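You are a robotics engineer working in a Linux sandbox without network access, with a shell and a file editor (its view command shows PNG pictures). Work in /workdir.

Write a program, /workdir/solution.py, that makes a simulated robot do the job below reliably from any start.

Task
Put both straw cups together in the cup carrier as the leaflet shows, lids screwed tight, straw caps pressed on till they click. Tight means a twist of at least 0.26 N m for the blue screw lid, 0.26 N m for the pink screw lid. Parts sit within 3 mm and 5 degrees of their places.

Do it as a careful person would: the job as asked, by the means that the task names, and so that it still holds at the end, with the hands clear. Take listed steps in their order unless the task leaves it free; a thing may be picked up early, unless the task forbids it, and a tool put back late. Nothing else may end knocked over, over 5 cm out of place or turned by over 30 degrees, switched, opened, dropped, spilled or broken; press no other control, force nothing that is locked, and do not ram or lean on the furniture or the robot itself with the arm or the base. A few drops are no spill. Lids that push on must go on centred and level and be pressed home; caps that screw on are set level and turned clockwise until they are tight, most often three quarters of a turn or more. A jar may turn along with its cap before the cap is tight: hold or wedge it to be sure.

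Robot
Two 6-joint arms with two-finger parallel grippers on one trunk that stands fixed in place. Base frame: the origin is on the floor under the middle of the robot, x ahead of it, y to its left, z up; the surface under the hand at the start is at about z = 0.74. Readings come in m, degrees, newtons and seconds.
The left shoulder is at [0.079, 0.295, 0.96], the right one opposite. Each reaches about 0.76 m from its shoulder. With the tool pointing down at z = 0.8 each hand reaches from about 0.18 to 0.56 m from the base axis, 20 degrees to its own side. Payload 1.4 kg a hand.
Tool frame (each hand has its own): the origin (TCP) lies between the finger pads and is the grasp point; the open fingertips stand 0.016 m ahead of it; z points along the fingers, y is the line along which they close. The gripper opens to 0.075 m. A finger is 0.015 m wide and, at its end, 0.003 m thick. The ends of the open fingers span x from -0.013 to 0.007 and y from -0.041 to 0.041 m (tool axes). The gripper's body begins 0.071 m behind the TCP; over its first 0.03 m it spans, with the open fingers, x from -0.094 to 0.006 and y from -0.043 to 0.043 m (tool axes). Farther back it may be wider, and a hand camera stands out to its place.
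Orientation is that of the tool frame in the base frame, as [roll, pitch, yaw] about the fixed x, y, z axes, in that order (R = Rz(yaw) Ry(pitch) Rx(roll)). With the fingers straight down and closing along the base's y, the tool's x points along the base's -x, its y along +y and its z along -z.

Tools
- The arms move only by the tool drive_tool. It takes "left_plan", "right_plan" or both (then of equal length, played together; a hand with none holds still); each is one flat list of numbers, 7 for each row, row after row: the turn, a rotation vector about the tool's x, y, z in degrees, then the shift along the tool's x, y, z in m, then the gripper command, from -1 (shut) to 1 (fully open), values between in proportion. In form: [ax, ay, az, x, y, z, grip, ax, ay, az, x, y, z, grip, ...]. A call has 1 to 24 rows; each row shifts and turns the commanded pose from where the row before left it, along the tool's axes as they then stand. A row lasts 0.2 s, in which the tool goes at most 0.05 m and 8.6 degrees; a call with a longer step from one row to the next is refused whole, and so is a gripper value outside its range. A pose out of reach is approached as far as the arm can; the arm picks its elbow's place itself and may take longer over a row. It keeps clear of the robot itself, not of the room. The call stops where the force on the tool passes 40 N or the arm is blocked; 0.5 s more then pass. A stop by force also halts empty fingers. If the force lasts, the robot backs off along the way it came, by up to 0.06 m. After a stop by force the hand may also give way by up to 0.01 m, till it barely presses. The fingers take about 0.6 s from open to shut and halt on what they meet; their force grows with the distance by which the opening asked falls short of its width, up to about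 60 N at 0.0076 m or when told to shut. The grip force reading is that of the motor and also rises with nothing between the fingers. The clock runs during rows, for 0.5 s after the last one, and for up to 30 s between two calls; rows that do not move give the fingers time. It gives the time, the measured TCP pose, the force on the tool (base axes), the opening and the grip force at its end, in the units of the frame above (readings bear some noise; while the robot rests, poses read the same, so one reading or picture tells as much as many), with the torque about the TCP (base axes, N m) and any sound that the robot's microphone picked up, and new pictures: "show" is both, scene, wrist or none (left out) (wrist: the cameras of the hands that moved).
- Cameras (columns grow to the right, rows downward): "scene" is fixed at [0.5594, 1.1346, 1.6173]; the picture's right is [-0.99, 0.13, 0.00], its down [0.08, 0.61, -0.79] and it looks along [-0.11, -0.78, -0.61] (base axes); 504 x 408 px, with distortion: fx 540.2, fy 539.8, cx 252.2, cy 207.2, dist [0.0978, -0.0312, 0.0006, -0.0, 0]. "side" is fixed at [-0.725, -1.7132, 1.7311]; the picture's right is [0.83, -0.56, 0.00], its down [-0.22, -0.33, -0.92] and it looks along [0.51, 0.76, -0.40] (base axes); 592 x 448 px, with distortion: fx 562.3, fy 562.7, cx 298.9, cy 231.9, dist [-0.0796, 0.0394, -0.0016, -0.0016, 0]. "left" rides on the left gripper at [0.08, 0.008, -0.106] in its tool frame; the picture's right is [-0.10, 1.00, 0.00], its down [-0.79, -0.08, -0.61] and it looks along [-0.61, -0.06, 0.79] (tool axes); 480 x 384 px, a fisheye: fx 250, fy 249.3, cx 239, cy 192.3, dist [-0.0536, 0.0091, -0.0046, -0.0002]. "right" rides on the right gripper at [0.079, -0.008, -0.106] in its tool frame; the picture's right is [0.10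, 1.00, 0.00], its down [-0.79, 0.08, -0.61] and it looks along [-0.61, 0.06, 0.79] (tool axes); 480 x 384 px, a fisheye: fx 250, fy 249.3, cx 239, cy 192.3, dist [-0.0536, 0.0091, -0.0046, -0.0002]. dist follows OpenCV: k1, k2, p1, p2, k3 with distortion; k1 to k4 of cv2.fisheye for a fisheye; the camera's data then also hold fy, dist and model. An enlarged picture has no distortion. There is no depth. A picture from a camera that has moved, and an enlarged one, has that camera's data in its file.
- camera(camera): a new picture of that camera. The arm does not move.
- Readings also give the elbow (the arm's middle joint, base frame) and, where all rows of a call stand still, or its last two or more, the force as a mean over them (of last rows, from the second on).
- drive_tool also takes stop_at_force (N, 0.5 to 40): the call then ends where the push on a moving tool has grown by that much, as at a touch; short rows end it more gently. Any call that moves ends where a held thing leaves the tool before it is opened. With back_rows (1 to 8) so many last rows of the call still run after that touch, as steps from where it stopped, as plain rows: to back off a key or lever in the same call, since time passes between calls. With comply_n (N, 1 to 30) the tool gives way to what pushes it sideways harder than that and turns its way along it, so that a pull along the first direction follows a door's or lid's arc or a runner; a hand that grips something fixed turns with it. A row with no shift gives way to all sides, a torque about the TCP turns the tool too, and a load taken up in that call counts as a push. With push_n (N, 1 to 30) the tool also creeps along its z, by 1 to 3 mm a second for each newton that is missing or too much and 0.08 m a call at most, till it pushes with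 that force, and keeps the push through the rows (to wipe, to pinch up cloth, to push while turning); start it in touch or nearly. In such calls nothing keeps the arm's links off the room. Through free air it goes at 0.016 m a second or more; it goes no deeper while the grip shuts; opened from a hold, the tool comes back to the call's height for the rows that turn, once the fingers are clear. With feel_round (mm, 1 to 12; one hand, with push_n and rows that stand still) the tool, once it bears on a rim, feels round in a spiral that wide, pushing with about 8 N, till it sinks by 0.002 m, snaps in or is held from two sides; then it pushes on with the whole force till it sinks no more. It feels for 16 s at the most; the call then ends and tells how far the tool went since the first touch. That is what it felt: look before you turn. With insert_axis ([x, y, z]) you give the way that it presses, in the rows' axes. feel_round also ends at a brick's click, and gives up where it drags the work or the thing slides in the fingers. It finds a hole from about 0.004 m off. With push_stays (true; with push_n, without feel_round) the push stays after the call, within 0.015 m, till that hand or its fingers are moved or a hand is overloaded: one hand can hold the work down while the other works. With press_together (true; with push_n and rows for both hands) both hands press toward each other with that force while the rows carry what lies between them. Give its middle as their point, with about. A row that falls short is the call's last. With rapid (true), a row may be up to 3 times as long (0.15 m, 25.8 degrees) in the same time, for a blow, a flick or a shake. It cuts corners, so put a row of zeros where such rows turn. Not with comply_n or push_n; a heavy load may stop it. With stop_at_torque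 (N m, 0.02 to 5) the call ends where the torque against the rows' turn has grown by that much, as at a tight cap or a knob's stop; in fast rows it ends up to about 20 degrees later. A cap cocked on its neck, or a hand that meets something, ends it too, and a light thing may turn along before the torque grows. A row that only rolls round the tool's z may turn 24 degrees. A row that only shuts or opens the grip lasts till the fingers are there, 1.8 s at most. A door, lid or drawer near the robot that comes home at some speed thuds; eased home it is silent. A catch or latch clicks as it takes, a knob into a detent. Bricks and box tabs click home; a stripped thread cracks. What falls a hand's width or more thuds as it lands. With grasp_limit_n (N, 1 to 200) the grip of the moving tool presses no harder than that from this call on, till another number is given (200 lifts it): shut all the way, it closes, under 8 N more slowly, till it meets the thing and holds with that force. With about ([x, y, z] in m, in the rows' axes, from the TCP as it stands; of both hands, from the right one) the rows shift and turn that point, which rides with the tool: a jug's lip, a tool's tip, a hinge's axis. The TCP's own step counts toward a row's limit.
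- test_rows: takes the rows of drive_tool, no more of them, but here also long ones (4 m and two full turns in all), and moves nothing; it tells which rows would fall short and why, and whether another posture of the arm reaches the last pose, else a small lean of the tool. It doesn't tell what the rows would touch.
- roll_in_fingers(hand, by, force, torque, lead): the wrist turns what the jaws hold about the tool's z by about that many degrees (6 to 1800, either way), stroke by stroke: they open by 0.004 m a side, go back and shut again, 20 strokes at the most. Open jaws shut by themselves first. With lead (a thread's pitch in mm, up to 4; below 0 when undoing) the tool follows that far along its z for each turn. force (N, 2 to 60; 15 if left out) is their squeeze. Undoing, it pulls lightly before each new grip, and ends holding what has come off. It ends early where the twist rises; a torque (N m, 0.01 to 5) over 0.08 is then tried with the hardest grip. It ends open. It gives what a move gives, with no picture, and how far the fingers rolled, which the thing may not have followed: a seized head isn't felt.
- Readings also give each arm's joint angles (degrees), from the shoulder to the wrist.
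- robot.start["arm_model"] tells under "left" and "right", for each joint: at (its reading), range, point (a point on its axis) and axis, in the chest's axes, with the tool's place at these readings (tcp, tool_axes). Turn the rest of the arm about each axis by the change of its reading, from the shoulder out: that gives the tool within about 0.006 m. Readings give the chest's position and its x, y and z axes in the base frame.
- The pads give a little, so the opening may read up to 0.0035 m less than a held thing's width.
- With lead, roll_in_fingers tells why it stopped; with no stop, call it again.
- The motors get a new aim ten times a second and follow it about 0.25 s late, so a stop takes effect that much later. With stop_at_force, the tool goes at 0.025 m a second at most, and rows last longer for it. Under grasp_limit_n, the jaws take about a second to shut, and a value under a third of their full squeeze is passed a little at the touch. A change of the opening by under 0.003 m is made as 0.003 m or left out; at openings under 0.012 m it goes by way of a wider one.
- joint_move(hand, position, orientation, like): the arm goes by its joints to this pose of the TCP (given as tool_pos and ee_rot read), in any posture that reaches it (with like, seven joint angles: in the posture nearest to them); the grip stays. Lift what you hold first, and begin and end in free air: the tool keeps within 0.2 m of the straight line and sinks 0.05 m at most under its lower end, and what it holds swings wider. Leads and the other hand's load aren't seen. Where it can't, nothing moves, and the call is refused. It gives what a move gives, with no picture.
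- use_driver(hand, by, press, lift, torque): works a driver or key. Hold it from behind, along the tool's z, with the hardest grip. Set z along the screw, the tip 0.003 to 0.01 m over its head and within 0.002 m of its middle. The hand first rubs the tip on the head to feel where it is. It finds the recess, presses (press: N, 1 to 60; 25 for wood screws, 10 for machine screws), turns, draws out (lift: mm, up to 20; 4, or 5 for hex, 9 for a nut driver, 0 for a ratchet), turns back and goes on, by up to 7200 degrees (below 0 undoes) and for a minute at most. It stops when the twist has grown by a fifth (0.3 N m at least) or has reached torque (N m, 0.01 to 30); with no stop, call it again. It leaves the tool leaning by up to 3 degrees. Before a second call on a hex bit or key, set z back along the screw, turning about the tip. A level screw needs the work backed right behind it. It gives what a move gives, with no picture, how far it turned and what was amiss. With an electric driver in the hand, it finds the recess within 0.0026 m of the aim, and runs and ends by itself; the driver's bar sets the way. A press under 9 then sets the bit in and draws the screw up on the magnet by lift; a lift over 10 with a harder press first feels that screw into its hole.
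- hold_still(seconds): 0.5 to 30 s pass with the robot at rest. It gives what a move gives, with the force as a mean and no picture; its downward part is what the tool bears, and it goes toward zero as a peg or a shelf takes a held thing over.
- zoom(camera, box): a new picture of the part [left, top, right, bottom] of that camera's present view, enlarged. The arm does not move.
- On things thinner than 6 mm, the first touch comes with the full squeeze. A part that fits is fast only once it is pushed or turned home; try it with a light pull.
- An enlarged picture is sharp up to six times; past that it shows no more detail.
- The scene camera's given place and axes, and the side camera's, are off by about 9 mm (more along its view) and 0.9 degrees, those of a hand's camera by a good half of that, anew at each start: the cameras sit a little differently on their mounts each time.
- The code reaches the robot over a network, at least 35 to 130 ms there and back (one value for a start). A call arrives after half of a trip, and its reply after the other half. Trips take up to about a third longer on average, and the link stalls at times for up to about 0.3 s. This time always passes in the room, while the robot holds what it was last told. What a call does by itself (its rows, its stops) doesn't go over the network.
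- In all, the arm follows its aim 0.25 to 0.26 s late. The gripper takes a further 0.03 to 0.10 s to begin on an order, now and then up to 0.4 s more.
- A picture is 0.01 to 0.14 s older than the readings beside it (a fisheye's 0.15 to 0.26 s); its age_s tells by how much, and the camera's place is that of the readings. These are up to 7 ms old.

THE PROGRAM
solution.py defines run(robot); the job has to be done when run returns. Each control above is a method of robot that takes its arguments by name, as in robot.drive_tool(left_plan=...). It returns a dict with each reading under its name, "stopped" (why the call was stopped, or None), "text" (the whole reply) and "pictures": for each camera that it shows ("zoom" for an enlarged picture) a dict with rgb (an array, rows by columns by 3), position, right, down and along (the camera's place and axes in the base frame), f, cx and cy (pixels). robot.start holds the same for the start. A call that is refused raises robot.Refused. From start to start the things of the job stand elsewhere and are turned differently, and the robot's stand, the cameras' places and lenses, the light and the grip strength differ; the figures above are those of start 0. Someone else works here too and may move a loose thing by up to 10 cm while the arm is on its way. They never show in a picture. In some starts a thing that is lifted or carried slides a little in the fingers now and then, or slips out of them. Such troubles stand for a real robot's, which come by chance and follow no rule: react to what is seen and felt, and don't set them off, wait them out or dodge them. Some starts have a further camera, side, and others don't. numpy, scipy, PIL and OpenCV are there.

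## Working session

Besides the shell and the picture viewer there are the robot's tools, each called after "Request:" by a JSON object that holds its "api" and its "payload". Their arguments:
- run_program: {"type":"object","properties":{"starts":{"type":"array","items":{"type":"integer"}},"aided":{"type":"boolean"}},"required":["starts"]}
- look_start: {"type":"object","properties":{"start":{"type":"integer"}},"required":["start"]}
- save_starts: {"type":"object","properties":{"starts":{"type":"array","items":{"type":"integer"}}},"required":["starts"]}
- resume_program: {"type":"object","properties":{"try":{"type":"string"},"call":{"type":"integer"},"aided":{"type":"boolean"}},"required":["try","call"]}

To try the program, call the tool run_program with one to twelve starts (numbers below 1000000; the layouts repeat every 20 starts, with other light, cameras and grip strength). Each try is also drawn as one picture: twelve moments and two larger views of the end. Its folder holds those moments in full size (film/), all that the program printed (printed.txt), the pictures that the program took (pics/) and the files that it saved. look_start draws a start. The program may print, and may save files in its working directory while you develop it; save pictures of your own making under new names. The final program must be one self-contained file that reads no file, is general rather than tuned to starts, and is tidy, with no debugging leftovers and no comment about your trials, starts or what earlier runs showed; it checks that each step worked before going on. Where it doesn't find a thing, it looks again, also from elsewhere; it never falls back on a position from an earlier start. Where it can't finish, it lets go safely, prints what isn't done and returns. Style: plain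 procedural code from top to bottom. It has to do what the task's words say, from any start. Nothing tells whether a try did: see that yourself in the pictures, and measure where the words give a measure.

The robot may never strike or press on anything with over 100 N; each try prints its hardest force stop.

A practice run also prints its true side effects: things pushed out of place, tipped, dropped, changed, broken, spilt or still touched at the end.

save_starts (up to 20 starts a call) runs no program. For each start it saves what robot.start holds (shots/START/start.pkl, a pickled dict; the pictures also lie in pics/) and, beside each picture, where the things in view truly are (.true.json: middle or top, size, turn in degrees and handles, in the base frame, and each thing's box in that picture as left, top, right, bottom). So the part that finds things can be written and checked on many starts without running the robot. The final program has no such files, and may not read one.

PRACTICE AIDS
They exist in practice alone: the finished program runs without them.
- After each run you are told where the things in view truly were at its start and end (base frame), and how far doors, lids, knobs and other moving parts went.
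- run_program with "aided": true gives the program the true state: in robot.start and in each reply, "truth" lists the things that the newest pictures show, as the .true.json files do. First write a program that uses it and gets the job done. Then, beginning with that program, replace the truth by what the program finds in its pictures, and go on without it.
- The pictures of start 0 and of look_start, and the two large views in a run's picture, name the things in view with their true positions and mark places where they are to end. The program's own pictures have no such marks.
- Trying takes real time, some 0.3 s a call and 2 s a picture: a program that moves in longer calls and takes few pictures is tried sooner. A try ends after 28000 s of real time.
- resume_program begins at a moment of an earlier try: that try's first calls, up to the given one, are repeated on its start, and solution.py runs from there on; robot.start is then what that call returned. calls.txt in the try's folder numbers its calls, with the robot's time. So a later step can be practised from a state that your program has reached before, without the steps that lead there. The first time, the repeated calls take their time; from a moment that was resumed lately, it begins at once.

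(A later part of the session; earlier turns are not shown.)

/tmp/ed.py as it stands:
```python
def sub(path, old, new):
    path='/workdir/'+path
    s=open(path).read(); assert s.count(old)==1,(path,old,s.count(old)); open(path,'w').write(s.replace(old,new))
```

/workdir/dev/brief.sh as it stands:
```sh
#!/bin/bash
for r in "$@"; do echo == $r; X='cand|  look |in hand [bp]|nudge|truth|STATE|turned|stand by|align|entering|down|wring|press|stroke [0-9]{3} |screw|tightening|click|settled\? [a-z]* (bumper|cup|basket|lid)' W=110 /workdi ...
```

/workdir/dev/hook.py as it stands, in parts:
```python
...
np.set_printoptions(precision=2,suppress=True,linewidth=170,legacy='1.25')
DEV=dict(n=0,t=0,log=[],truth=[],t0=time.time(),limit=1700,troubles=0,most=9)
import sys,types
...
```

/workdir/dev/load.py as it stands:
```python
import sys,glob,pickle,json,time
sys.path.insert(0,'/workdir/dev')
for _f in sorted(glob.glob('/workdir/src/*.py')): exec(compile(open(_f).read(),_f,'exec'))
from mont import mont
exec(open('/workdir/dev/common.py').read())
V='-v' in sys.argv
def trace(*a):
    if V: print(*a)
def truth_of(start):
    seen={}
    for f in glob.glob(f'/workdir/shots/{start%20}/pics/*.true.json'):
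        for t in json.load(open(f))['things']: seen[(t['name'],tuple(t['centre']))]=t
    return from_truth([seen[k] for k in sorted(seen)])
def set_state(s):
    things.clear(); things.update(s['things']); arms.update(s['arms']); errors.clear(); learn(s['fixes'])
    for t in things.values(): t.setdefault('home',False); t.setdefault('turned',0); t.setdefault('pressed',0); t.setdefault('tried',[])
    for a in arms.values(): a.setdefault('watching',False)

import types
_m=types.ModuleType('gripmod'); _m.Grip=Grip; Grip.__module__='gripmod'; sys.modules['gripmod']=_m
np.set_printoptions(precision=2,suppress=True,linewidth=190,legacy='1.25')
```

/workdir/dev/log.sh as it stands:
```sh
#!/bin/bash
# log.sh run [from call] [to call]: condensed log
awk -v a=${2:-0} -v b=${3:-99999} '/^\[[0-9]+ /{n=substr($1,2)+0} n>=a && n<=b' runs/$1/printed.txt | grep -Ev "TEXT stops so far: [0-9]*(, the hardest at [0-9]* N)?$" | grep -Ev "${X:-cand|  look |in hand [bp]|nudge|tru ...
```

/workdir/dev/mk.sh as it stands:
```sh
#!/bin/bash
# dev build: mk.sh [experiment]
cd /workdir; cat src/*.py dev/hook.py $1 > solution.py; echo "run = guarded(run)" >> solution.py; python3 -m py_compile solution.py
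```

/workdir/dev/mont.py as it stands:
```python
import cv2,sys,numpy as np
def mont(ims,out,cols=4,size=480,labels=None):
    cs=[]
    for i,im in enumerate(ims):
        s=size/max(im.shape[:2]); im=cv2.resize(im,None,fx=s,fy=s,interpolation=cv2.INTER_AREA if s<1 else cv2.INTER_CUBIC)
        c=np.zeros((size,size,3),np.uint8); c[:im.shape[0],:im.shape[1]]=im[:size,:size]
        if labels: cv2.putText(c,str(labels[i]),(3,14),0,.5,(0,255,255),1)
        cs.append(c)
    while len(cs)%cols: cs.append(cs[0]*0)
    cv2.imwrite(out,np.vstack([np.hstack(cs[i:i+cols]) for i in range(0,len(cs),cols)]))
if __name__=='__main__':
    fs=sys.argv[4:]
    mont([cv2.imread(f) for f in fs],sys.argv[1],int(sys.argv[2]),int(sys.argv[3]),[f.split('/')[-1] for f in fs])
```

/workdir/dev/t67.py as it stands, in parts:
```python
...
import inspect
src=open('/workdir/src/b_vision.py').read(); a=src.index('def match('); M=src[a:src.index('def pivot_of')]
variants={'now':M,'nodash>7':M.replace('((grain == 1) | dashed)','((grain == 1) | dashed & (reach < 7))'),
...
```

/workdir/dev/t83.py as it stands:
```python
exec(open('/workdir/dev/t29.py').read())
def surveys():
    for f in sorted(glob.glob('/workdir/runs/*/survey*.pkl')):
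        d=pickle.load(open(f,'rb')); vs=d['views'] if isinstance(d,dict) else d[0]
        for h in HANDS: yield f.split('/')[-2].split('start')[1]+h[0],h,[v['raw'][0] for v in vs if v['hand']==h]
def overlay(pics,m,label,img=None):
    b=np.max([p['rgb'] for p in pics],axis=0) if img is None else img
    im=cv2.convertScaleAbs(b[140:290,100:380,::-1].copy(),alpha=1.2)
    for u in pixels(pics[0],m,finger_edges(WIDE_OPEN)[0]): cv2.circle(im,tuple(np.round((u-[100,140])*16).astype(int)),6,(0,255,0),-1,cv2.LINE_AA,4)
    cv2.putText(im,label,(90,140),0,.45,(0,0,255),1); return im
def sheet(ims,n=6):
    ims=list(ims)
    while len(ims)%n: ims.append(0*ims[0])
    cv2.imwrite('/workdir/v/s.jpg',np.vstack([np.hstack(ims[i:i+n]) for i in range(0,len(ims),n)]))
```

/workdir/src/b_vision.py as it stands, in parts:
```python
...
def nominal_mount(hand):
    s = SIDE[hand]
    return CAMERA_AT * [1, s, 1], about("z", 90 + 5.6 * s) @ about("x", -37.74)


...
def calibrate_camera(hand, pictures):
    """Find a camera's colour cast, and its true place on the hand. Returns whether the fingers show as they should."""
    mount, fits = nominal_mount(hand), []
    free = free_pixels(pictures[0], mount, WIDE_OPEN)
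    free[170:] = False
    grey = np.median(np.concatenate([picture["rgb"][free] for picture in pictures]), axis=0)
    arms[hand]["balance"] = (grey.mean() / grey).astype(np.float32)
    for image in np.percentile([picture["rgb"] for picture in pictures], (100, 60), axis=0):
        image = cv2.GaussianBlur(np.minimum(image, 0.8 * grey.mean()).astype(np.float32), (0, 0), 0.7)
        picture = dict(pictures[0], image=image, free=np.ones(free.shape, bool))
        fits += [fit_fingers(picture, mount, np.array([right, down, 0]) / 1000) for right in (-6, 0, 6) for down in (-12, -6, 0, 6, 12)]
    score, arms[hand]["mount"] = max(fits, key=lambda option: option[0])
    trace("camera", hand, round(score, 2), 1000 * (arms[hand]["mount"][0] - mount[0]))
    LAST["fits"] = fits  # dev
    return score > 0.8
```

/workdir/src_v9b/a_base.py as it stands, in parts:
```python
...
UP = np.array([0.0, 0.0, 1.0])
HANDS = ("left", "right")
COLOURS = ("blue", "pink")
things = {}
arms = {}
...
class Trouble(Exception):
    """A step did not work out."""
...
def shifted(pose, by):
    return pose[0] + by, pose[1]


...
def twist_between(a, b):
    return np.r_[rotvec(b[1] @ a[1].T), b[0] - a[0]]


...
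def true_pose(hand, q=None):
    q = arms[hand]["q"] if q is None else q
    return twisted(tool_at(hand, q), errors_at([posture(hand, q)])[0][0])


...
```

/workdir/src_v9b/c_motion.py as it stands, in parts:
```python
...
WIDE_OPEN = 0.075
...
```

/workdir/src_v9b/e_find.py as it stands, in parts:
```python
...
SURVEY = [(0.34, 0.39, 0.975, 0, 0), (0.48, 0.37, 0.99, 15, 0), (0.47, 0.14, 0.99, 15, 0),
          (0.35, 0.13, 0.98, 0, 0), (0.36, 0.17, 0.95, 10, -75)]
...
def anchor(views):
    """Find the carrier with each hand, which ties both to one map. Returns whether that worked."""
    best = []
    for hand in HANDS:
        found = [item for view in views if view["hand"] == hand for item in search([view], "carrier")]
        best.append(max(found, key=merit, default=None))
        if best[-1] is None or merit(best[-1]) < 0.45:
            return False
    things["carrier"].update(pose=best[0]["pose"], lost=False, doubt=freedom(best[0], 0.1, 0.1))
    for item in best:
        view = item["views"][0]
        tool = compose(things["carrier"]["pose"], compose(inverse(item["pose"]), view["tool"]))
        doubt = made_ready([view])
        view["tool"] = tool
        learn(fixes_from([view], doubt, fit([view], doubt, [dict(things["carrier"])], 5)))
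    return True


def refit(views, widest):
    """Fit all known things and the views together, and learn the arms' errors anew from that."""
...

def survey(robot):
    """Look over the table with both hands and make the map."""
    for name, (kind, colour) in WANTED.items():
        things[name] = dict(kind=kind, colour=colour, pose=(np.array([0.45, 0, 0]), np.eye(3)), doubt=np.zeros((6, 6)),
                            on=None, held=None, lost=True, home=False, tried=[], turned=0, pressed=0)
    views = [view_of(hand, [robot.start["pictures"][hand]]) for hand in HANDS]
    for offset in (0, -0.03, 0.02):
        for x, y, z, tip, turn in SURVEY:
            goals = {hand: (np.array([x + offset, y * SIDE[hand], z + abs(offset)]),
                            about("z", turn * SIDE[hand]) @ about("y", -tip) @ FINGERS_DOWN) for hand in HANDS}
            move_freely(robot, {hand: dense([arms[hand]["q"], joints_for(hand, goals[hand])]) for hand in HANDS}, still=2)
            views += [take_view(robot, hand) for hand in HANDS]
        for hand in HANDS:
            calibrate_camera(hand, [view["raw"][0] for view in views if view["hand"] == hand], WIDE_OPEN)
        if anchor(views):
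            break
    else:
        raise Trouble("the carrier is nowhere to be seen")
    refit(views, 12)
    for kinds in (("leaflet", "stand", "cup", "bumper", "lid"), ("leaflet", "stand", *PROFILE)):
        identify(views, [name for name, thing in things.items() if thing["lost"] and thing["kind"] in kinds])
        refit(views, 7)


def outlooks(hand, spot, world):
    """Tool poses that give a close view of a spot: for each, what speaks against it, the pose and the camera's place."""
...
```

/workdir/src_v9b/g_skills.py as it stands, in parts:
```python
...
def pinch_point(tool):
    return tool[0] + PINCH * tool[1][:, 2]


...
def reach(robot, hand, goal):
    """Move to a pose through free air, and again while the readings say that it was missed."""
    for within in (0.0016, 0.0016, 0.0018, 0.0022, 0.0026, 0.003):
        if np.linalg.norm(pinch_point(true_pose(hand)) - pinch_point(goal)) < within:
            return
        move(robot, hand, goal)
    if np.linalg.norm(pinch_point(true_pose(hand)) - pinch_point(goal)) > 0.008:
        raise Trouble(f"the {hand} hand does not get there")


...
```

View /workdir/v/s.jpg

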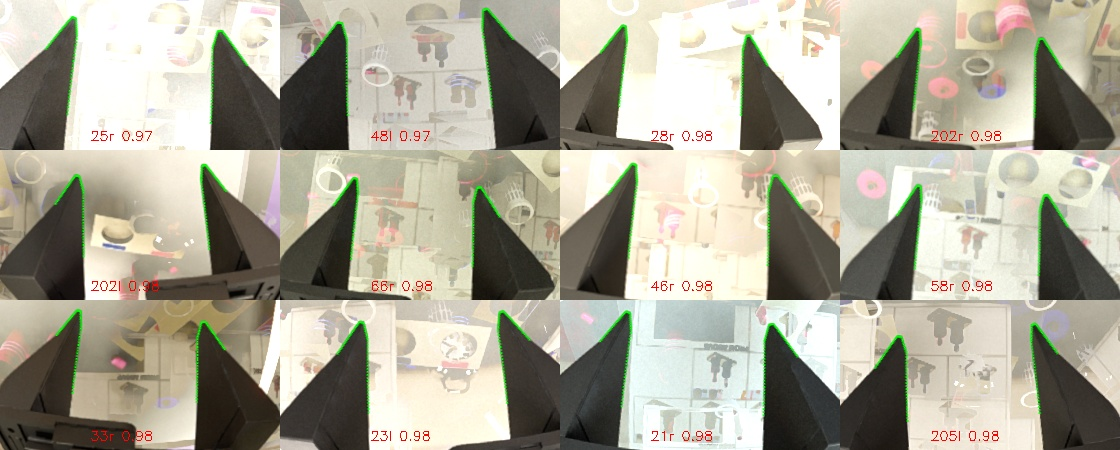

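```bash
cd /workdir; export OMP_NUM_THREADS=1 OPENBLAS_NUM_THREADS=1; cat > dev/t85.py <<'E'
exec(open('/workdir/dev/t83.py').read())
d=pickle.load(open('/workdir/runs/035_start56/survey.pkl','rb')); h='right'; pics=[v['raw'][0] for v in d[0] if v['hand']==h]; arms[h]={}
calibrate_camera(h,pics)
for k,(q,m) in enumerate(LAST['fits']):
    d=twist_between(nominal_mount(h),m)
    if q>.6: print(k,round(q,2),np.r_[np.degrees(d[:3]),1000*d[3:]].round(1))
ims=[cv2.resize(overlay(pics,arms[h]['mount'],'',np.percentile([p['rgb'] for p in pics],c,axis=0).astype(np.uint8)),None,fx=2.5,fy=2.5) for c in(100,60)]
sheet(ims,2)
E
python3 dev/t85.py
```

```text
2 0.93 [-0.5  0.1  0.2  0.2 -3.   1.5]
3 0.93 [-0.5  0.1  0.2  0.2 -3.   1.5]
4 0.93 [-0.5  0.2  0.2  0.2 -2.9  1.5]
8 0.93 [-0.5  0.1  0.2  0.2 -3.   1.5]
9 0.93 [-0.5  0.1  0.2  0.2 -3.   1.5]
13 0.93 [-0.5  0.1  0.2  0.2 -3.   1.5]
14 0.93 [-0.5  0.2  0.2  0.2 -2.9  1.5]
16 0.99 [ 0.5 -0.   0.3  0.4 -0.8  0.9]
17 0.99 [ 0.5 -0.   0.3  0.4 -0.7  0.8]
18 0.99 [ 0.5 -0.   0.3  0.4 -0.7  0.9]
19 0.99 [ 0.5 -0.   0.3  0.4 -0.7  0.8]
21 0.99 [ 0.5 -0.   0.3  0.4 -0.7  0.9]
22 0.99 [ 0.5 -0.   0.3  0.4 -0.7  0.9]
23 0.99 [ 0.5 -0.   0.3  0.4 -0.7  0.9]
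24 0.99 [ 0.5 -0.   0.3  0.4 -0.8  0.9]
25 0.99 [ 0.5 -0.   0.3  0.4 -0.7  0.9]
26 0.99 [ 0.5 -0.   0.3  0.4 -0.7  0.9]
27 0.99 [ 0.5 -0.   0.3  0.4 -0.7  0.9]
28 0.99 [ 0.5 -0.   0.3  0.4 -0.7  0.8]
29 0.99 [ 0.5 -0.   0.3  0.4 -0.7  0.9]
```

View /workdir/v/s.jpg

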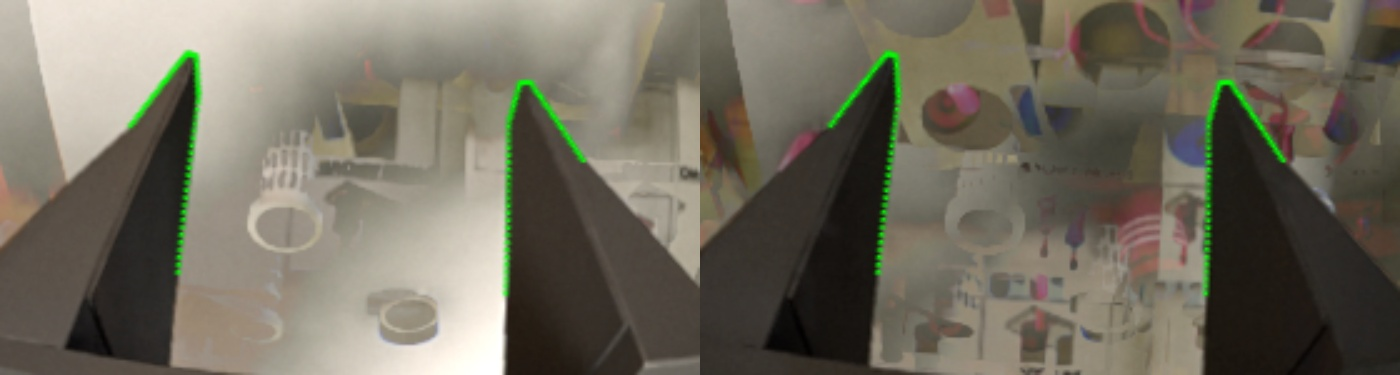

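```bash
cd /workdir; export OMP_NUM_THREADS=1 OPENBLAS_NUM_THREADS=1; cat > dev/t86.py <<'E'
exec(open('/workdir/dev/t29.py').read())
for f in sorted(glob.glob('/workdir/runs/0[23]*/log.pkl')):
    log=pickle.load(open(f,'rb'))
    if len(log)<300: continue
    out=[]
    for h in HANDS:
        rows=[(n,r) for n,name,r,aim in log if name=='drive_tool']
        F=[]
        # readings just before the fingers shut on something
        for (n0,a),(n1,b) in zip(rows,rows[1:]):
            if a[h+'_finger_force']<1 and b[h+'_finger_force']>3: F.append((a[h+'_ft_force'][2],n0))
        free=[r[h+'_ft_force'][2] for n,r in rows if r[h+'_finger_force']<1]
        out.append(f"{h[0]} pre-pinch top {sorted(F)[::-1][:3]} free 50/95% {np.percentile(free,[50,95]).round(1)}")
    print(f.split('/')[-2],*out)
E
python3 dev/t86.py | cut -c1-230
```

```text
020_start45 l pre-pinch top [(4.8, 635), (2.2, 459), (1.0, 618)] free 50/95% [0.4 1.9] r pre-pinch top [(1.6, 450), (1.6, 282), (1.4, 325)] free 50/95% [1.2 2.3]
021_start42 l pre-pinch top [(2.3, 503), (1.4, 388), (1.0, 525)] free 50/95% [0.4 2.1] r pre-pinch top [(3.1, 588), (2.5, 380), (1.6, 250)] free 50/95% [-0.7  2.3]
021_start53 l pre-pinch top [(5.1, 758), (2.4, 555), (1.4, 281)] free 50/95% [-0.2  2.1] r pre-pinch top [(2.3, 967), (1.9, 171), (1.8, 435)] free 50/95% [0.6 2. ]
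022_start53 l pre-pinch top [(2.6, 612), (2.3, 589), (0.6, 464)] free 50/95% [-0.6  2. ] r pre-pinch top [(6.5, 693), (1.7, 805), (0.8, 531)] free 50/95% [0.8 2.6]
023_start63 l pre-pinch top [(2.8, 450), (2.1, 476), (1.9, 299)] free 50/95% [0.5 2.5] r pre-pinch top [(2.3, 125), (2.2, 725), (1.3, 195)] free 50/95% [0.6 2. ]
023_start67 l pre-pinch top [(2.0, 303), (1.6, 242), (1.2, 154)] free 50/95% [0.9 2.4] r pre-pinch top [(2.2, 271), (1.8, 310), (1.7, 372)] free 50/95% [0.2 2. ]
024_start51 l pre-pinch top [(2.7, 594), (2.2, 310), (1.8, 173)] free 50/95% [0.2 2. ] r pre-pinch top [(10.7, 723), (1.8, 143), (1.6, 506)] free 50/95% [0.8 2.2]
024_start52 l pre-pinch top [(4.0, 681), (3.3, 571), (1.9, 393)] free 50/95% [0.7 2.3] r pre-pinch top [(2.5, 303), (2.0, 654), (1.9, 729)] free 50/95% [-0.3  2.5]
025_start54 l pre-pinch top [(2.9, 615), (2.5, 111), (2.4, 595)] free 50/95% [0.5 2. ] r pre-pinch top [(5.3, 708), (2.3, 460), (1.8, 434)] free 50/95% [0.2 2.3]
025_start65 l pre-pinch top [(5.2, 587), (2.7, 675), (2.4, 564)] free 50/95% [0.4 2.3] r pre-pinch top [(3.3, 631), (2.4, 325), (2.1, 85)] free 50/95% [0.4 2.2]
026_start46 l pre-pinch top [(-2.4, 85)] free 50/95% [0.2 1.8] r pre-pinch top [(-3.2, 120)] free 50/95% [0.1 1.9]
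026_start57 l pre-pinch top [(5.1, 538), (4.8, 561), (2.3, 650)] free 50/95% [0.9 2.4] r pre-pinch top [(2.9, 282), (1.8, 368), (1.8, 244)] free 50/95% [0.9 2.3]
027_start55 l pre-pinch top [(6.1, 576), (5.9, 289), (2.5, 74)] free 50/95% [1.1 3.2] r pre-pinch top [(4.2, 678), (3.3, 105), (1.2, 308)] free 50/95% [0.7 2.1]
027_start66 l pre-pinch top [(2.9, 540), (2.6, 560), (1.1, 211)] free 50/95% [0.7 2.1] r pre-pinch top [(2.7, 279), (2.4, 391), (2.2, 727)] free 50/95% [-0.5  2.6]
028_start49 l pre-pinch top [(2.0, 511), (1.9, 419), (1.9, 234)] free 50/95% [0.5 1.9] r pre-pinch top [(2.2, 347), (2.1, 201), (1.9, 381)] free 50/95% [0.3 2.1]
028_start70 l pre-pinch top [(0.2, 158), (0.1, 152), (-0.5, 121)] free 50/95% [0.8 2.2] r pre-pinch top [] free 50/95% [0.3 2.1]
029_start41 l pre-pinch top [(2.9, 765), (2.9, 172), (2.7, 341)] free 50/95% [0.9 2.3] r pre-pinch top [(0.6, 488), (0.5, 703), (-0.7, 837)] free 50/95% [0.7 2. ]
029_start58 l pre-pinch top [(0.5, 169), (0.3, 175), (-0.1, 130)] free 50/95% [0.4 1.9] r pre-pinch top [(2.0, 318), (2.0, 93), (1.7, 194)] free 50/95% [0.8 2.4]
033_start60 l pre-pinch top [(9.4, 588), (7.4, 613), (4.8, 722)] free 50/95% [0.9 4. ] r pre-pinch top [(1.8, 320), (1.2, 348), (1.1, 416)] free 50/95% [-0.5  2.1]
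033_start64 l pre-pinch top [(4.8, 499), (1.7, 194), (1.5, 77)] free 50/95% [0.2 2. ] r pre-pinch top [(3.4, 572), (2.1, 263), (2.1, 221)] free 50/95% [-0.1  2. ]
034_start48 l pre-pinch top [(5.9, 528), (1.8, 92), (1.1, 736)] free 50/95% [0.9 2.4] r pre-pinch top [(5.0, 626), (4.8, 694), (2.1, 307)] free 50/95% [0.8 2.4]
034_start56 l pre-pinch top [(2.4, 184), (1.7, 264), (1.1, 328)] free 50/95% [0.3 2. ] r pre-pinch top [(13.5, 411), (1.4, 154), (1.2, 538)] free 50/95% [ 0.7 22.7]
```

```bash
cd /workdir; export OMP_NUM_THREADS=1 OPENBLAS_NUM_THREADS=1; python3 - <<'E'
exec(open('/tmp/ed.py').read())
sub('src/b_vision.py','''    LAST["fits"] = fits  # dev
''','')
sub('src/e_find.py','''    for offset in (0, -0.03, 0.02):
        for x, y, z, tip, turn in SURVEY:''','''    for offset, last in ((0, False), (-0.03, False), (0.02, True)):
        for x, y, z, tip, turn in SURVEY:''')
sub('src/e_find.py','''        for hand in HANDS:
            calibrate_camera(hand, [view["raw"][0] for view in views if view["hand"] == hand], WIDE_OPEN)
        if anchor(views):
''','''        calibrated = [calibrate_camera(hand, [view["raw"][0] for view in views if view["hand"] == hand]) for hand in HANDS]
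        if (all(calibrated) or last) and anchor(views):
''')
sub('src/g_skills.py','''    """Move to a pose through free air, and again while the readings say that it was missed."""
    for within in (0.0016, 0.0016, 0.0018, 0.0022, 0.0026, 0.003):
        if np.linalg.norm(pinch_point(true_pose(hand)) - pinch_point(goal)) < within:
            return
''','''    """Move to a pose, and again while the readings say that it was missed; but no lower than the fingers can go."""
    for within in (0.0016, 0.0016, 0.0018, 0.0022, 0.0026, 0.003):
        miss, push = pinch_point(true_pose(hand)) - pinch_point(goal), arms[hand]["force"][2]
        if push > 7 and miss[2] > 0.008:
            raise Trouble("the fingers have come down on something")
        if push > 7:
            goal = shifted(goal, (max(miss[2], 0) + push / 10000) * UP)
        elif np.linalg.norm(miss) < within:
            return
''')
E
X='truth|turned|nudge' W=250 dev/log.sh 034_start56 177 229 | sed 's/carrier/car/; s/bumper/bu/g; s/basket/ba/g'
```

```text
[177 213s]   look r innov [-0.1  0.1  0.2 -1.5  1.3 -0.9] car:275/0.9 stand:89/0.6 bba:57/0.7 blid:39/1.0 bcap:16/1.0 pcap:36/1.0 bbu:72/0.3 bstraw:90/0.8 pbu:116/0.4 pstraw:22/0.5 bcup:70/0.5 pcup:345/0.8 
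[177 213s] STATE pink cup False
[177 213s] settled? pink cup [ 0.06 -0.03 -0.44] 0.6 0.6
[177 213s] STATE pink cup True
[177 213s] plan blue ba 0.2 'left', 0.075, tilt=20) -15 None
[181 221s]   look l innov [-0.1  0.1  0.4  0.4 -0.5 -0.3] car:69/0.7 stand:99/0.7 bba:304/0.9 bbu:45/0.7 bstraw:81/0.9 pstraw:82/0.9 bcup:59/0.9 
[183 223s]   look l innov [-0.1 -0.1 -0.1  0.1 -0.7  0.6] car:59/0.7 stand:98/0.5 bba:154/0.9 bbu:38/0.8 bstraw:80/0.8 pstraw:80/0.9 bcup:44/0.9 
[188 229s]    in hand blue ba 0.77 [204] 0 0
[188 229s]   look l innov [ 0.   0.  -0.  -0.1 -0.1 -0.7] car:70/0.8 stand:99/0.7 bba:205/0.8 bbu:45/0.8 bstraw:80/0.9 pstraw:80/0.8 bcup:57/0.9 
[191 232s]    in hand blue ba 0.8 [176] 0 0
[191 232s]   look l innov [-0.2 -0.1 -0.   1.5  1.5  0.1] car:285/0.9 stand:37/0.7 bba:177/0.8 pba:131/0.5 plid:48/0.8 bbu:109/0.4 bstraw:18/0.7 pbu:86/0.4 pstraw:25/0.4 bcup:242/0.8 pcup:155/0.9 
[191 232s] align blue ba [-2.57  2.9  13.58] 0.2
[195 235s]   look l innov [-0.1  0.1 -0.  -0.3  0.1 -0.2] car:285/0.9 stand:39/0.6 bba:189/0.7 pba:131/0.5 plid:41/0.8 bbu:106/0.5 bstraw:37/0.6 pbu:88/0.4 pstraw:30/0.4 bcup:251/0.6 pcup:165/0.8 
[195 235s] align blue ba [ 0.58 -0.71  0.12] 0.2
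[201 240s]   look l innov [ 0.  -0.1 -0.1 -0.6 -0.5 -0. ] car:282/0.9 stand:40/0.7 bba:172/0.8 pba:131/0.5 plid:32/0.8 bbu:110/0.5 bstraw:20/0.8 pbu:84/0.4 pstraw:16/0.1 bcup:252/0.8 pcup:168/0.9 
[201 240s] align blue ba [-0.33 -0.63  8.89] 0.4
[207 245s]   look l innov [ 0.   0.   0.  -0.  -0.  -0.8] car:280/0.9 stand:33/0.4 bba:185/0.8 bcap:12/0.8 pba:131/0.5 plid:56/0.8 bbu:107/0.4 bstraw:38/0.6 pbu:90/0.4 pstraw:42/0.7 bcup:250/0.7 pcup:170/0.9 
[207 245s] align blue ba [-0.8   0.63  1.49] 0.3
[211 248s]   look l innov [-0.1  0.2 -0.1  0.3 -0.4  0.5] car:259/1.0 stand:34/0.7 bba:166/0.8 bcap:12/0.9 pba:131/0.6 plid:57/0.8 bbu:100/0.6 bstraw:49/0.7 pbu:90/0.5 pstraw:44/0.8 bcup:251/0.4 pcup:176/0.9 
[211 248s] entering blue ba [ 1.79 -0.78 -6.09] [-2.1  2.2 -0.4]
[214 249s]   look l innov [ 0.1  0.3 -0.   0.  -0.1 -0.5] car:268/0.9 stand:41/0.7 bba:151/0.7 pba:130/0.7 plid:40/0.8 bbu:105/0.6 bstraw:53/0.7 pbu:85/0.5 pstraw:33/0.6 bcup:259/0.3 pcup:174/0.9 
[214 249s] entering blue ba [  1.71  -0.84 -15.24] [ 6.2 -4.3  0.8]
[215 252s] down blue ba [ 3.33 -2.36  2.67] [ 0.7 -0.7  1.4]
[219 255s]   look l innov [ 0.1  0.  -0.3 -0.3 -0.4 -0.3] car:274/1.0 stand:92/0.7 pba:132/0.6 plid:31/0.7 bbu:100/0.4 bstraw:91/0.8 pbu:87/0.4 pstraw:81/0.9 bcup:177/0.9 pcup:175/0.9 bba:165/0.6 
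[219 255s] STATE blue ba False
[219 255s] settled? blue ba [-6.    3.12  3.84] 6.7 6.7
[219 255s] plan blue ba 0.4 'right', 0.075, tilt=25) 60 None
[223 265s]    missing {'blue ba': (array([183]), 0.29)}
[223 265s]   look r innov [-0.5  0.3  0.  -0.5 -1.5 -0.6] car:169/1.0 stand:44/0.8 blid:82/1.0 bbu:104/0.5 bstraw:77/1.0 bcup:343/0.5 pcup:43/0.8 
blue ba: it is not where it was
[228 271s]   look r innov [-0.3  0.2  0.3 -0.4  1.2 -0.2] car:229/1.0 stand:47/0.8 blid:82/1.0 bbu:118/0.5 bstraw:77/1.0 bcup:338/0.5 pcup:87/0.9 LOST ['blue ba']
[228 271s]    cand blue ba blue cup [0.45 0.01 0.77] [0. 0. 1.] 0.75 [157]
[228 271s] settled? blue ba [ 0.61  0.01 -0.83] 0.3 0.3
[228 271s] STATE blue ba True
[228 271s] plan pink ba 0.0 'right', 0.075, tilt=10) -15 None
```

```bash
cd /workdir; export OMP_NUM_THREADS=1 OPENBLAS_NUM_THREADS=1; sed -i "s/limit=1700,troubles=0,most=9/limit=2400,troubles=0,most=20/" dev/hook.py; (python3 dev/mock.py 19 | tail -2 &  python3 dev/mock.py 7 | tail -2; wait) | cut -c1-200; dev/mk.sh; tail -2 solution.py; rm -rf src_v9b; cp -r src src_v10
```

```text
Both cups are together.
T 671 elbow (42, 'blue lid') cpu 30
Both cups are together.
T 697 elbow (44, 'blue cap') cpu 35
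    path=min(paths,key=far); print('from',path,round(far(path),4)); go_on(robot,path,first)
run = guarded(run)
```

Request:
{"api": "run_program", "payload": {"starts": [59,47]}}

```text
start 59: the program ran to its end; ended at 878 s after 779 calls; force stops 0; side effects: none; picture: runs/036_start59/film.png
truly, at the start (base frame, m): cup carrier middle [0.452, -0.04, 0.748], turned -90.0 degrees; blue bumper middle [0.254, 0.108, 0.756], turned -75.0 degrees; blue cup middle [0.523, 0.29, 0.787], turned -64.0 degrees; fruit basket middle [0.576, 0.053, 0.779], turned 80.0 degrees; blue straw middle [0.557, -0.021, 0.81], turned -3.0 degrees; pink bumper middle [0.356, -0.292, 0.756], turned -155.0 degrees; pink cup middle [0.452, -0.282, 0.787], turned -65.0 degrees; fruit basket middle [0.63, -0.447, 0.779], turned -138.0 degrees; pink straw middle [0.554, -0.081, 0.81], turned -3.0 degrees; blue screw lid middle [0.444, 0.116, 0.755], turned -43.0 degrees; blue straw cap middle [0.5, 0.186, 0.749], turned 86.0 degrees; pink screw lid middle [0.308, -0.007, 0.755], turned -118.0 degrees; pink straw cap middle [0.501, -0.213, 0.749], turned -9.0 degrees; straw stand middle [0.555, -0.051, 0.76], turned -93.0 degrees
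truly, at the end (base frame, m): cup carrier middle [0.452, -0.04, 0.748], turned -90.0 degrees; blue bumper middle [0.457, 0.013, 0.761], turned -147.0 degrees; blue cup middle [0.457, 0.013, 0.796], turned 139.0 degrees; fruit basket middle [0.457, 0.013, 0.812], turned -39.0 degrees; blue straw middle [0.456, 0.013, 0.842], turned 1.0 degrees; pink bumper middle [0.455, -0.092, 0.761], turned -155.0 degrees; pink cup middle [0.454, -0.092, 0.796], turned -159.0 degrees; fruit basket middle [0.455, -0.091, 0.812], turned 150.0 degrees; pink straw middle [0.453, -0.092, 0.842], turned -8.0 degrees; blue screw lid middle [0.457, 0.013, 0.846], turned 139.0 degrees; blue straw cap middle [0.456, 0.013, 0.903], turned 148.0 degrees; pink screw lid middle [0.454, -0.092, 0.846], turned 7.0 degrees; pink straw cap middle [0.454, -0.091, 0.903], turned 135.0 degrees
n hand pink cap 0.9 [21] 0 0
[750 848s]   look r innov [ 0.3  0.   0.2  0.4 -0.6 -0.4] carrier:236/1.0 stand:70/0.9 bbumper:59/0.3 pbumper:56/0.4 bcup:17/0.2 blid:79/0.9 plid:132/0.8 bstraw:13/1.0 pstraw:18/0.7 bcap:32/1.0 pcap:21/0.9 
[750 848s]   look l innov [-0.1  0.   0.   0.2  0.6  0.1] carrier:15/0.9 stand:34/0.9 pbumper:17/0.7 pcup:21/0.7 blid:26/1.0 plid:157/0.9 pstraw:47/0.9 bcap:35/0.9 pcap:22/0.9 
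[750 848s] align pink cap [ 0.33 -0.93 -0.31] 1.2 in hand [-1.01  0.4   6.9 ]
[751 850s]    nudge [-0.6  -0.74  6.4 ] [ 0.    0.    0.   -0.19  0.   -0.39]
[752 851s]    nudge [1.1  0.69 5.23] [0.   0.   0.34 0.   0.   0.12]
[753 852s]    nudge [1.94 0.91 5.04] [0.   0.   0.56 0.   0.   0.  ]
[758 853s]   look r innov [ 0.1  0.  -0.2  1.2 -1.8  0.4] carrier:233/1.0 stand:78/0.9 bbumper:58/0.4 pbumper:56/0.4 bcup:17/0.3 blid:78/0.9 plid:116/0.7 bstraw:13/0.9 pstraw:10/0.9 bcap:33/0.9 pcap:20/0.8 
[758 853s]   look l innov [-0.   0.1  0.  -0.1  0.3  0.1] carrier:14/0.9 stand:34/0.9 pbumper:17/0.7 pcup:22/0.7 blid:27/1.0 plid:155/0.9 pstraw:45/0.9 bcap:32/1.0 pcap:18/0.7 
[758 853s] align pink cap [-0.84 -2.49 -0.55] 0.7 in hand [-1.    0.4   7.03]
[759 855s]    nudge [-1.23 -0.18  4.04] [ 0.    0.   -0.3   0.    0.    0.39]
[760 856s]    nudge [0.32 0.38 8.29] [0.   0.   0.12 0.   0.   0.2 ]
[761 857s]    nudge [-1.55 -0.31  5.32] [ 0.    0.    0.   -0.32  0.    0.43]
[766 858s]   look r innov [ 0.   0.1  0.1  0.5 -0.5  0.2] carrier:239/1.0 stand:72/0.9 bbumper:59/0.4 pbumper:56/0.4 bcup:17/0.2 blid:80/0.9 plid:135/0.7 bstraw:12/1.0 pstraw:37/0.8 bcap:32/1.0 pcap:24/0.8 
[766 858s]   look l innov [ 0.  -0.  -0.1 -0.1  0.1 -0. ] carrier:14/0.9 stand:34/0.9 pbumper:17/0.7 pcup:21/0.8 blid:27/1.0 plid:159/0.9 pstraw:71/0.8 bcap:32/1.0 pcap:19/0.9 
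[766 858s] align pink cap [0.51 0.31 4.22] 0.3 in hand [-0.97  0.38  6.98]
[769 863s]    press 12 [-0.1 -0.6  9.1]
[770 864s]    TEXT heard: snap
[770 864s]    press 20 [-2.2 -2.  13.2]
[777 869s]   look r innov [ 0.1  0.1  0.1 -0.1 -0.1  0.5] carrier:249/1.0 stand:125/0.9 bbumper:59/0.3 pbumper:55/0.3 bcup:15/0.3 blid:79/1.0 plid:135/0.8 pstraw:12/0.7 bcap:30/1.0 pcap:58/0.8 
[777 869s]   look l innov [-0.1  0.  -0.1 -0.3  0.2  0.5] carrier:15/0.9 stand:34/0.9 pbumper:17/0.7 pcup:22/0.7 blid:28/1.0 plid:141/1.0 pstraw:45/0.9 bcap:32/1.0 pcap:77/0.9 
[777 869s] STATE pink cap False
[777 869s] settled? pink cap [-0.01  0.02 -0.07] 0.0 0.9
[777 869s] STATE pink cap True
Both cups are together.
[779 878s] real 2388

start 47: the program ran to its end; ended at 861 s after 752 calls; force stops 0; side effects: none; picture: runs/036_start47/film.png
truly, at the start (base frame, m): cup carrier middle [0.363, -0.062, 0.748], turned -90.0 degrees; blue bumper middle [0.24, 0.156, 0.756], turned -152.0 degrees; blue cup middle [0.499, 0.195, 0.787], turned -58.0 degrees; fruit basket middle [0.368, 0.323, 0.779], turned 127.0 degrees; blue straw middle [0.531, 0.051, 0.81], turned -6.0 degrees; pink bumper middle [0.482, -0.265, 0.756], turned -5.0 degrees; pink cup middle [0.571, -0.359, 0.787], turned -136.0 degrees; fruit basket middle [0.42, -0.513, 0.779], turned -145.0 degrees; pink straw middle [0.525, -0.009, 0.81], turned -6.0 degrees; blue screw lid middle [0.351, 0.135, 0.755], turned -119.0 degrees; blue straw cap middle [0.61, 0.072, 0.749], turned 18.0 degrees; pink screw lid middle [0.322, -0.321, 0.755], turned -101.0 degrees; pink straw cap middle [0.618, -0.176, 0.749], turned 169.0 degrees; straw stand middle [0.528, 0.021, 0.76], turned -96.0 degrees
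truly, at the end (base frame, m): cup carrier middle [0.363, -0.063, 0.748], turned -90.0 degrees; blue bumper middle [0.367, -0.012, 0.761], turned 121.0 degrees; blue cup middle [0.367, -0.013, 0.796], turned 146.0 degrees; fruit basket middle [0.364, -0.116, 0.812], turned -59.0 degrees; blue straw middle [0.367, -0.012, 0.842], turned -18.0 degrees; pink bumper middle [0.364, -0.116, 0.761], turned 7.0 degrees; pink cup middle [0.364, -0.116, 0.796], turned 130.0 degrees; fruit basket middle [0.366, -0.012, 0.812], turned 164.0 degrees; pink straw middle [0.364, -0.116, 0.842], turned -6.0 degrees; blue screw lid middle [0.367, -0.013, 0.846], turned 2.0 degrees; blue straw cap middle [0.367, -0.013, 0.903], turned 93.0 degrees; pink screw lid middle [0.364, -0.116, 0.846], turned 69.0 degrees; pink straw cap middle [0.364, -0.116, 0.903], turned -152.0 degrees
 -0.2  0.1 -0.8 -0.9  0. ] carrier:334/0.8 stand:108/0.8 bbumper:103/0.5 pbumper:99/0.5 bcup:126/0.8 pcup:84/1.0 blid:137/0.9 plid:176/0.8 bstraw:13/1.0 bcap:37/0.9 pcap:55/0.9 
[722 831s]   look r innov [ 0.2 -0.2 -0.1  0.3 -1.4 -0.3] carrier:232/0.9 stand:50/0.8 bbumper:60/0.2 pbumper:56/0.5 bcup:16/0.1 blid:60/0.9 plid:72/0.9 bstraw:12/1.0 bcap:16/1.0 pcap:24/0.8 
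[725 839s] stand by left 74 (13.6, 0.29, 67, 90)
[729 839s]    in hand pink cap 0.8 [25] 0 0
[729 839s]   look r innov [ 0.4  0.   0.1 -0.6 -0.7 -0.9] carrier:249/0.9 stand:20/0.7 bbumper:82/0.5 pbumper:56/0.5 bcup:24/0.3 blid:76/1.0 plid:131/0.8 bstraw:12/1.0 pstraw:19/0.8 bcap:33/0.9 pcap:27/0.8 
[729 839s]   look l innov [-0.2  0.  -0.1  0.4  0.3 -1.3] carrier:11/0.9 pcup:16/0.8 plid:157/1.0 pstraw:52/0.9 bcap:43/1.0 pcap:34/0.5 
[729 839s] align pink cap [ 0.53 -0.75  0.12] 2.0 in hand [0.5  0.66 8.83]
[730 841s]    nudge [ 0.28 -0.84  2.88] [0.14 0.   0.   0.   0.   0.  ]
[735 842s]   look r innov [ 0.3 -0.1  0.   0.3 -1.6  0.3] carrier:247/0.9 stand:13/1.0 bbumper:67/0.4 pbumper:56/0.5 bcup:16/0.2 blid:79/0.9 plid:130/0.8 bstraw:12/1.0 pstraw:25/0.6 bcap:31/1.0 pcap:26/0.9 
[735 842s]   look l innov [-0.2 -0.1 -0.2  0.4  0.4 -1.2] carrier:11/0.8 pcup:16/0.8 plid:157/1.0 pstraw:65/0.8 bcap:43/1.0 pcap:26/0.8 
[735 842s] align pink cap [ 0.2  -1.23  3.25] 0.4 in hand [0.57 0.64 8.8 ]
[735 842s]    nudge [ 0.2  -1.23  3.25] [ 0.19  0.   -0.1   0.    0.    0.  ]
[736 844s]    nudge [-0.53  0.16  3.94] [ 0.    0.   -0.08  0.   -0.12  0.  ]
[741 844s]   look r innov [ 0.2  0.   0.1  0.1 -0.9  0.1] carrier:247/0.9 stand:14/1.0 bbumper:70/0.4 pbumper:55/0.5 bcup:16/0.2 blid:79/1.0 plid:132/0.8 bstraw:11/1.0 pstraw:25/0.7 bcap:31/1.0 pcap:27/0.9 
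[741 844s]   look l innov [-0.2 -0.2 -0.1 -0.1  0.8 -0.5] carrier:11/0.9 pcup:16/0.8 plid:155/1.0 pstraw:64/0.8 bcap:43/1.0 pcap:28/0.7 
[741 844s] align pink cap [ 0.14 -0.05  3.27] 0.5 in hand [0.58 0.63 8.82]
[743 848s]    TEXT heard: snap
[743 848s]    press 12 [ 1.3  0.9 12.2]
[750 852s]   look r innov [ 0.1  0.  -0.  -0.2 -1.9 -0.3] carrier:246/0.9 stand:81/0.8 bbumper:70/0.4 pbumper:53/0.5 bcup:13/0.3 blid:79/1.0 plid:134/0.8 bcap:30/1.0 pcap:53/0.9 
[750 852s]   look l innov [-0.1 -0.3 -0.2 -1.   1.3  0.8] carrier:11/0.9 pcup:17/0.8 plid:144/0.9 pstraw:46/0.8 bcap:30/0.9 pcap:76/0.9 
[750 852s] STATE pink cap False
[750 852s] settled? pink cap [-0.03 -0.08 -0.1 ] 0.0 0.4
[750 852s] STATE pink cap True
Both cups are together.
[752 862s] real 2299
```

```bash
cd /workdir; export OMP_NUM_THREADS=1 OPENBLAS_NUM_THREADS=1; dev/brief.sh 036_start59 036_start47 | cut -c1-200; grep -h "camera" runs/036_*/printed.txt | head; python3 - <<'E'
exec(open('/workdir/dev/load.py').read())
out=[]
for L in range(20):
    ys=[]
    for f in sorted(glob.glob(f'/workdir/shots/{L}/pics/*.true.json')):
        b=[round(t['centre'][1],2) for t in json.load(open(f))['things'] if 'basket' in t['name']]
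        if len(b)==2: ys=b
    out.append(ys)
print(out)
E
```

```text
== 036_start59
[15 12s] camera left 0.99 [ 2.28 -3.68 -3.76]
[15 12s] camera right 0.99 [ 3.33  0.24 -6.02]
[15 12s] plan blue bumper 0.1 'right', 0.025, tilt=15) 75 None
[51 76s] plan pink bumper 0.1 'right', 0.025, tilt=15) 0 None
[79 106s] plan blue cup 0.2 'left', 0.066, tilt=15) 0 None
[112 141s] plan pink cup 0.0 'right', 0.066, tilt=10) 0 None
[168 191s] plan blue basket 1.2 'left', 0.075, tilt=35) -45 None
[202 229s] plan pink basket 1.2 'right', 0.075, tilt=35) -15 None
[239 269s] plan blue lid 3.1 'left', 0.012, tilt=20) -75 None
[328 405s] stroke 5 0.7
[335 416s] plan pink lid 2.5 'right', 0.012, tilt=10) 45 None
[411 538s]    missing {'pink straw': (array([44]), 0.3)}
[418 547s] stroke 5 0.56
[425 557s] plan blue straw 1.4 'right', 0.1262, tilt=35) 30 None
[508 621s] settled? blue straw [-0.31  0.62  0.28] 0.4 0.4
[508 621s] plan pink straw 0.7 'right', 0.1262, tilt=30) 30 None
[576 673s] settled? pink straw [-0.52 -0.11  0.12] 0.4 0.4
[581 685s] plan blue cap 4.3 'left', 0.015, tilt=75) 0 None
[633 728s] settled? blue cap [-0.18  0.13  1.32] 0.2 1.2
[664 760s]    TEXT heard: snap
[671 764s] settled? blue cap [ 0.26  0.04 -0.06] 0.0 0.5
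[676 777s] plan pink cap 4.2 'right', 0.015, tilt=-50) -180 None
[737 827s] settled? pink cap [ 0.29 -0.98  0.54] 1.4 1.0
[770 864s]    TEXT heard: snap
[777 869s] settled? pink cap [-0.01  0.02 -0.07] 0.0 0.9
Both cups are together.
[779 878s] real 2388
pink straw:3  pink basket:2  blue lid:3  blue bumper:4  pink bumper:2  pink cap:8  blue cup:2  blue straw:5  pink lid:2  blue cap:7  blue basket:2  pink cup:6  
== 036_start47
[15 13s] camera left 0.99 [-3.43 -3.36  1.88]
[15 13s] camera right 0.97 [ 1.72 -6.26  3.06]
[15 13s] plan blue bumper 0.7 'left', 0.025, tilt=-15) -60 None
[44 71s] plan pink bumper 0.0 'right', 0.025, tilt=10) 0 None
[49 83s]    missing {'pink bumper': (array([294]), 0.0)}
pink bumper: it is not where it was
[57 93s] plan pink bumper 0.4 'right', 0.025, tilt=25) 0 None
[83 119s] plan blue cup 0.0 'left', 0.066, tilt=10) -15 None
[121 157s] plan pink cup 0.2 'right', 0.066, tilt=20) 0 None
[152 189s] plan blue basket 0.0 'right', 0.075, tilt=10) -30 None
[188 226s] plan pink basket 0.6 'left', 0.075, tilt=25) 0 None
[231 268s] plan blue lid 2.7 'right', 0.012, tilt=20) 60 None
[309 395s] stroke 5 0.56
[316 406s] plan pink lid 2.6 'right', 0.012, tilt=-5) 0 None
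[398 527s] stroke 5 0.58
[405 538s] plan blue straw 0.7 'left', 0.1262, tilt=30) -30 None
[485 595s] settled? blue straw [-0.2   0.16 -0.06] 0.3 0.3
[485 595s] plan pink straw 0.8 'right', 0.1262, tilt=30) 30 None
[557 653s] settled? pink straw [-0.75  0.39 -0.01] 0.2 0.2
[562 665s] plan blue cap 18.6 'left', 0.015, tilt=-50) -180 None
[608 711s] settled? blue cap [0.45 0.52 0.84] 0.8 0.9
[636 743s]    TEXT heard: snap
[643 747s] settled? blue cap [ 0.    0.21 -0.09] 0.0 0.9
[647 755s] plan pink cap 13.4 'right', 0.015, tilt=120) 0 [ 0.52 -0.21  0.75]
[659 772s]    missing {'stand': (array([52]), 0.29)}
[667 781s] plan pink cap 4.6 'right', 0.015, tilt=70) 0 None
[716 821s] settled? pink cap [ 0.21 -0.4   1.17] 0.7 2.0
[743 848s]    TEXT heard: snap
[750 852s] settled? pink cap [-0.03 -0.08 -0.1 ] 0.0 0.4
Both cups are together.
[752 862s] real 2299
pink straw:4  pink basket:4  blue lid:2  blue bumper:2  pink bumper:2  pink cap:7  blue cup:3  blue straw:5  pink lid:3  blue cap:6  blue basket:2  pink cup:2  
[15 13s] camera left 0.99 [-3.43 -3.36  1.88]
[15 13s] camera right 0.97 [ 1.72 -6.26  3.06]
[15 12s] camera left 0.99 [ 2.28 -3.68 -3.76]
[15 12s] camera right 0.99 [ 3.33  0.24 -6.02]
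[[0.24, -0.29], [0.19, -0.32], [0.0, -0.36], [0.03, -0.46], [0.06, -0.2], [0.22, -0.36], [0.03, -0.23], [0.32, -0.51], [0.31, -0.22], [0.06, -0.49], [0.32, -0.17], [0.12, -0.27], [0.27, -0.46], [0.05, -0.31], [0.1, -0.45], [0.12, 0.04], [0.2, -0.41], [0.26, -0.31], [0.25, -0.44], [0.05, -0.45]]
```

```bash
cd /workdir; export OMP_NUM_THREADS=1 OPENBLAS_NUM_THREADS=1; python3 - <<'E'
exec(open('/tmp/ed.py').read())
sub('src/e_find.py','''def survey(robot):
''','''def share_baskets():
    """The baskets are alike, so each cup gets the one that stands more among the parts of its colour."""
    names = [f"{colour} basket" for colour in COLOURS]
    blue, pink = (np.mean([thing["pose"][0] for thing in things.values() if thing["colour"] == colour], axis=0) for colour in COLOURS)
    things.update(zip(names, sorted((things[name] for name in names), key=lambda basket: basket["pose"][0][:2] @ (pink - blue)[:2])))


def survey(robot):
''')
sub('src/e_find.py','''        refit(views, 7)

''','''        refit(views, 7)
    share_baskets()

''')
E
cat > dev/t87.py <<'E'
exec(open('/workdir/dev/load.py').read())
out=[]
for f in sorted(glob.glob('/workdir/runs/0[23]*/state_1[0-9].pkl')):
    set_state(pickle.load(open(f,'rb'))); share_baskets()
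    out.append((f.split('/')[-2][-2:],bool(things['blue basket']['pose'][0][1]>things['pink basket']['pose'][0][1])))
print(out, list(things)[:8])
E
python3 dev/t87.py; dev/mk.sh
```

```text
[('42', True), ('53', True), ('63', True), ('67', True), ('51', True), ('52', True), ('54', True), ('65', True), ('46', True), ('57', True), ('55', True), ('66', True), ('49', True), ('41', True), ('58', True), ('41', True), ('46', True), ('60', True), ('64', True), ('48', True), ('56', True), ('47', True), ('59', True)] ['carrier', 'stand', 'leaflet', 'blue bumper', 'blue cup', 'blue basket', 'blue lid', 'blue straw']
```

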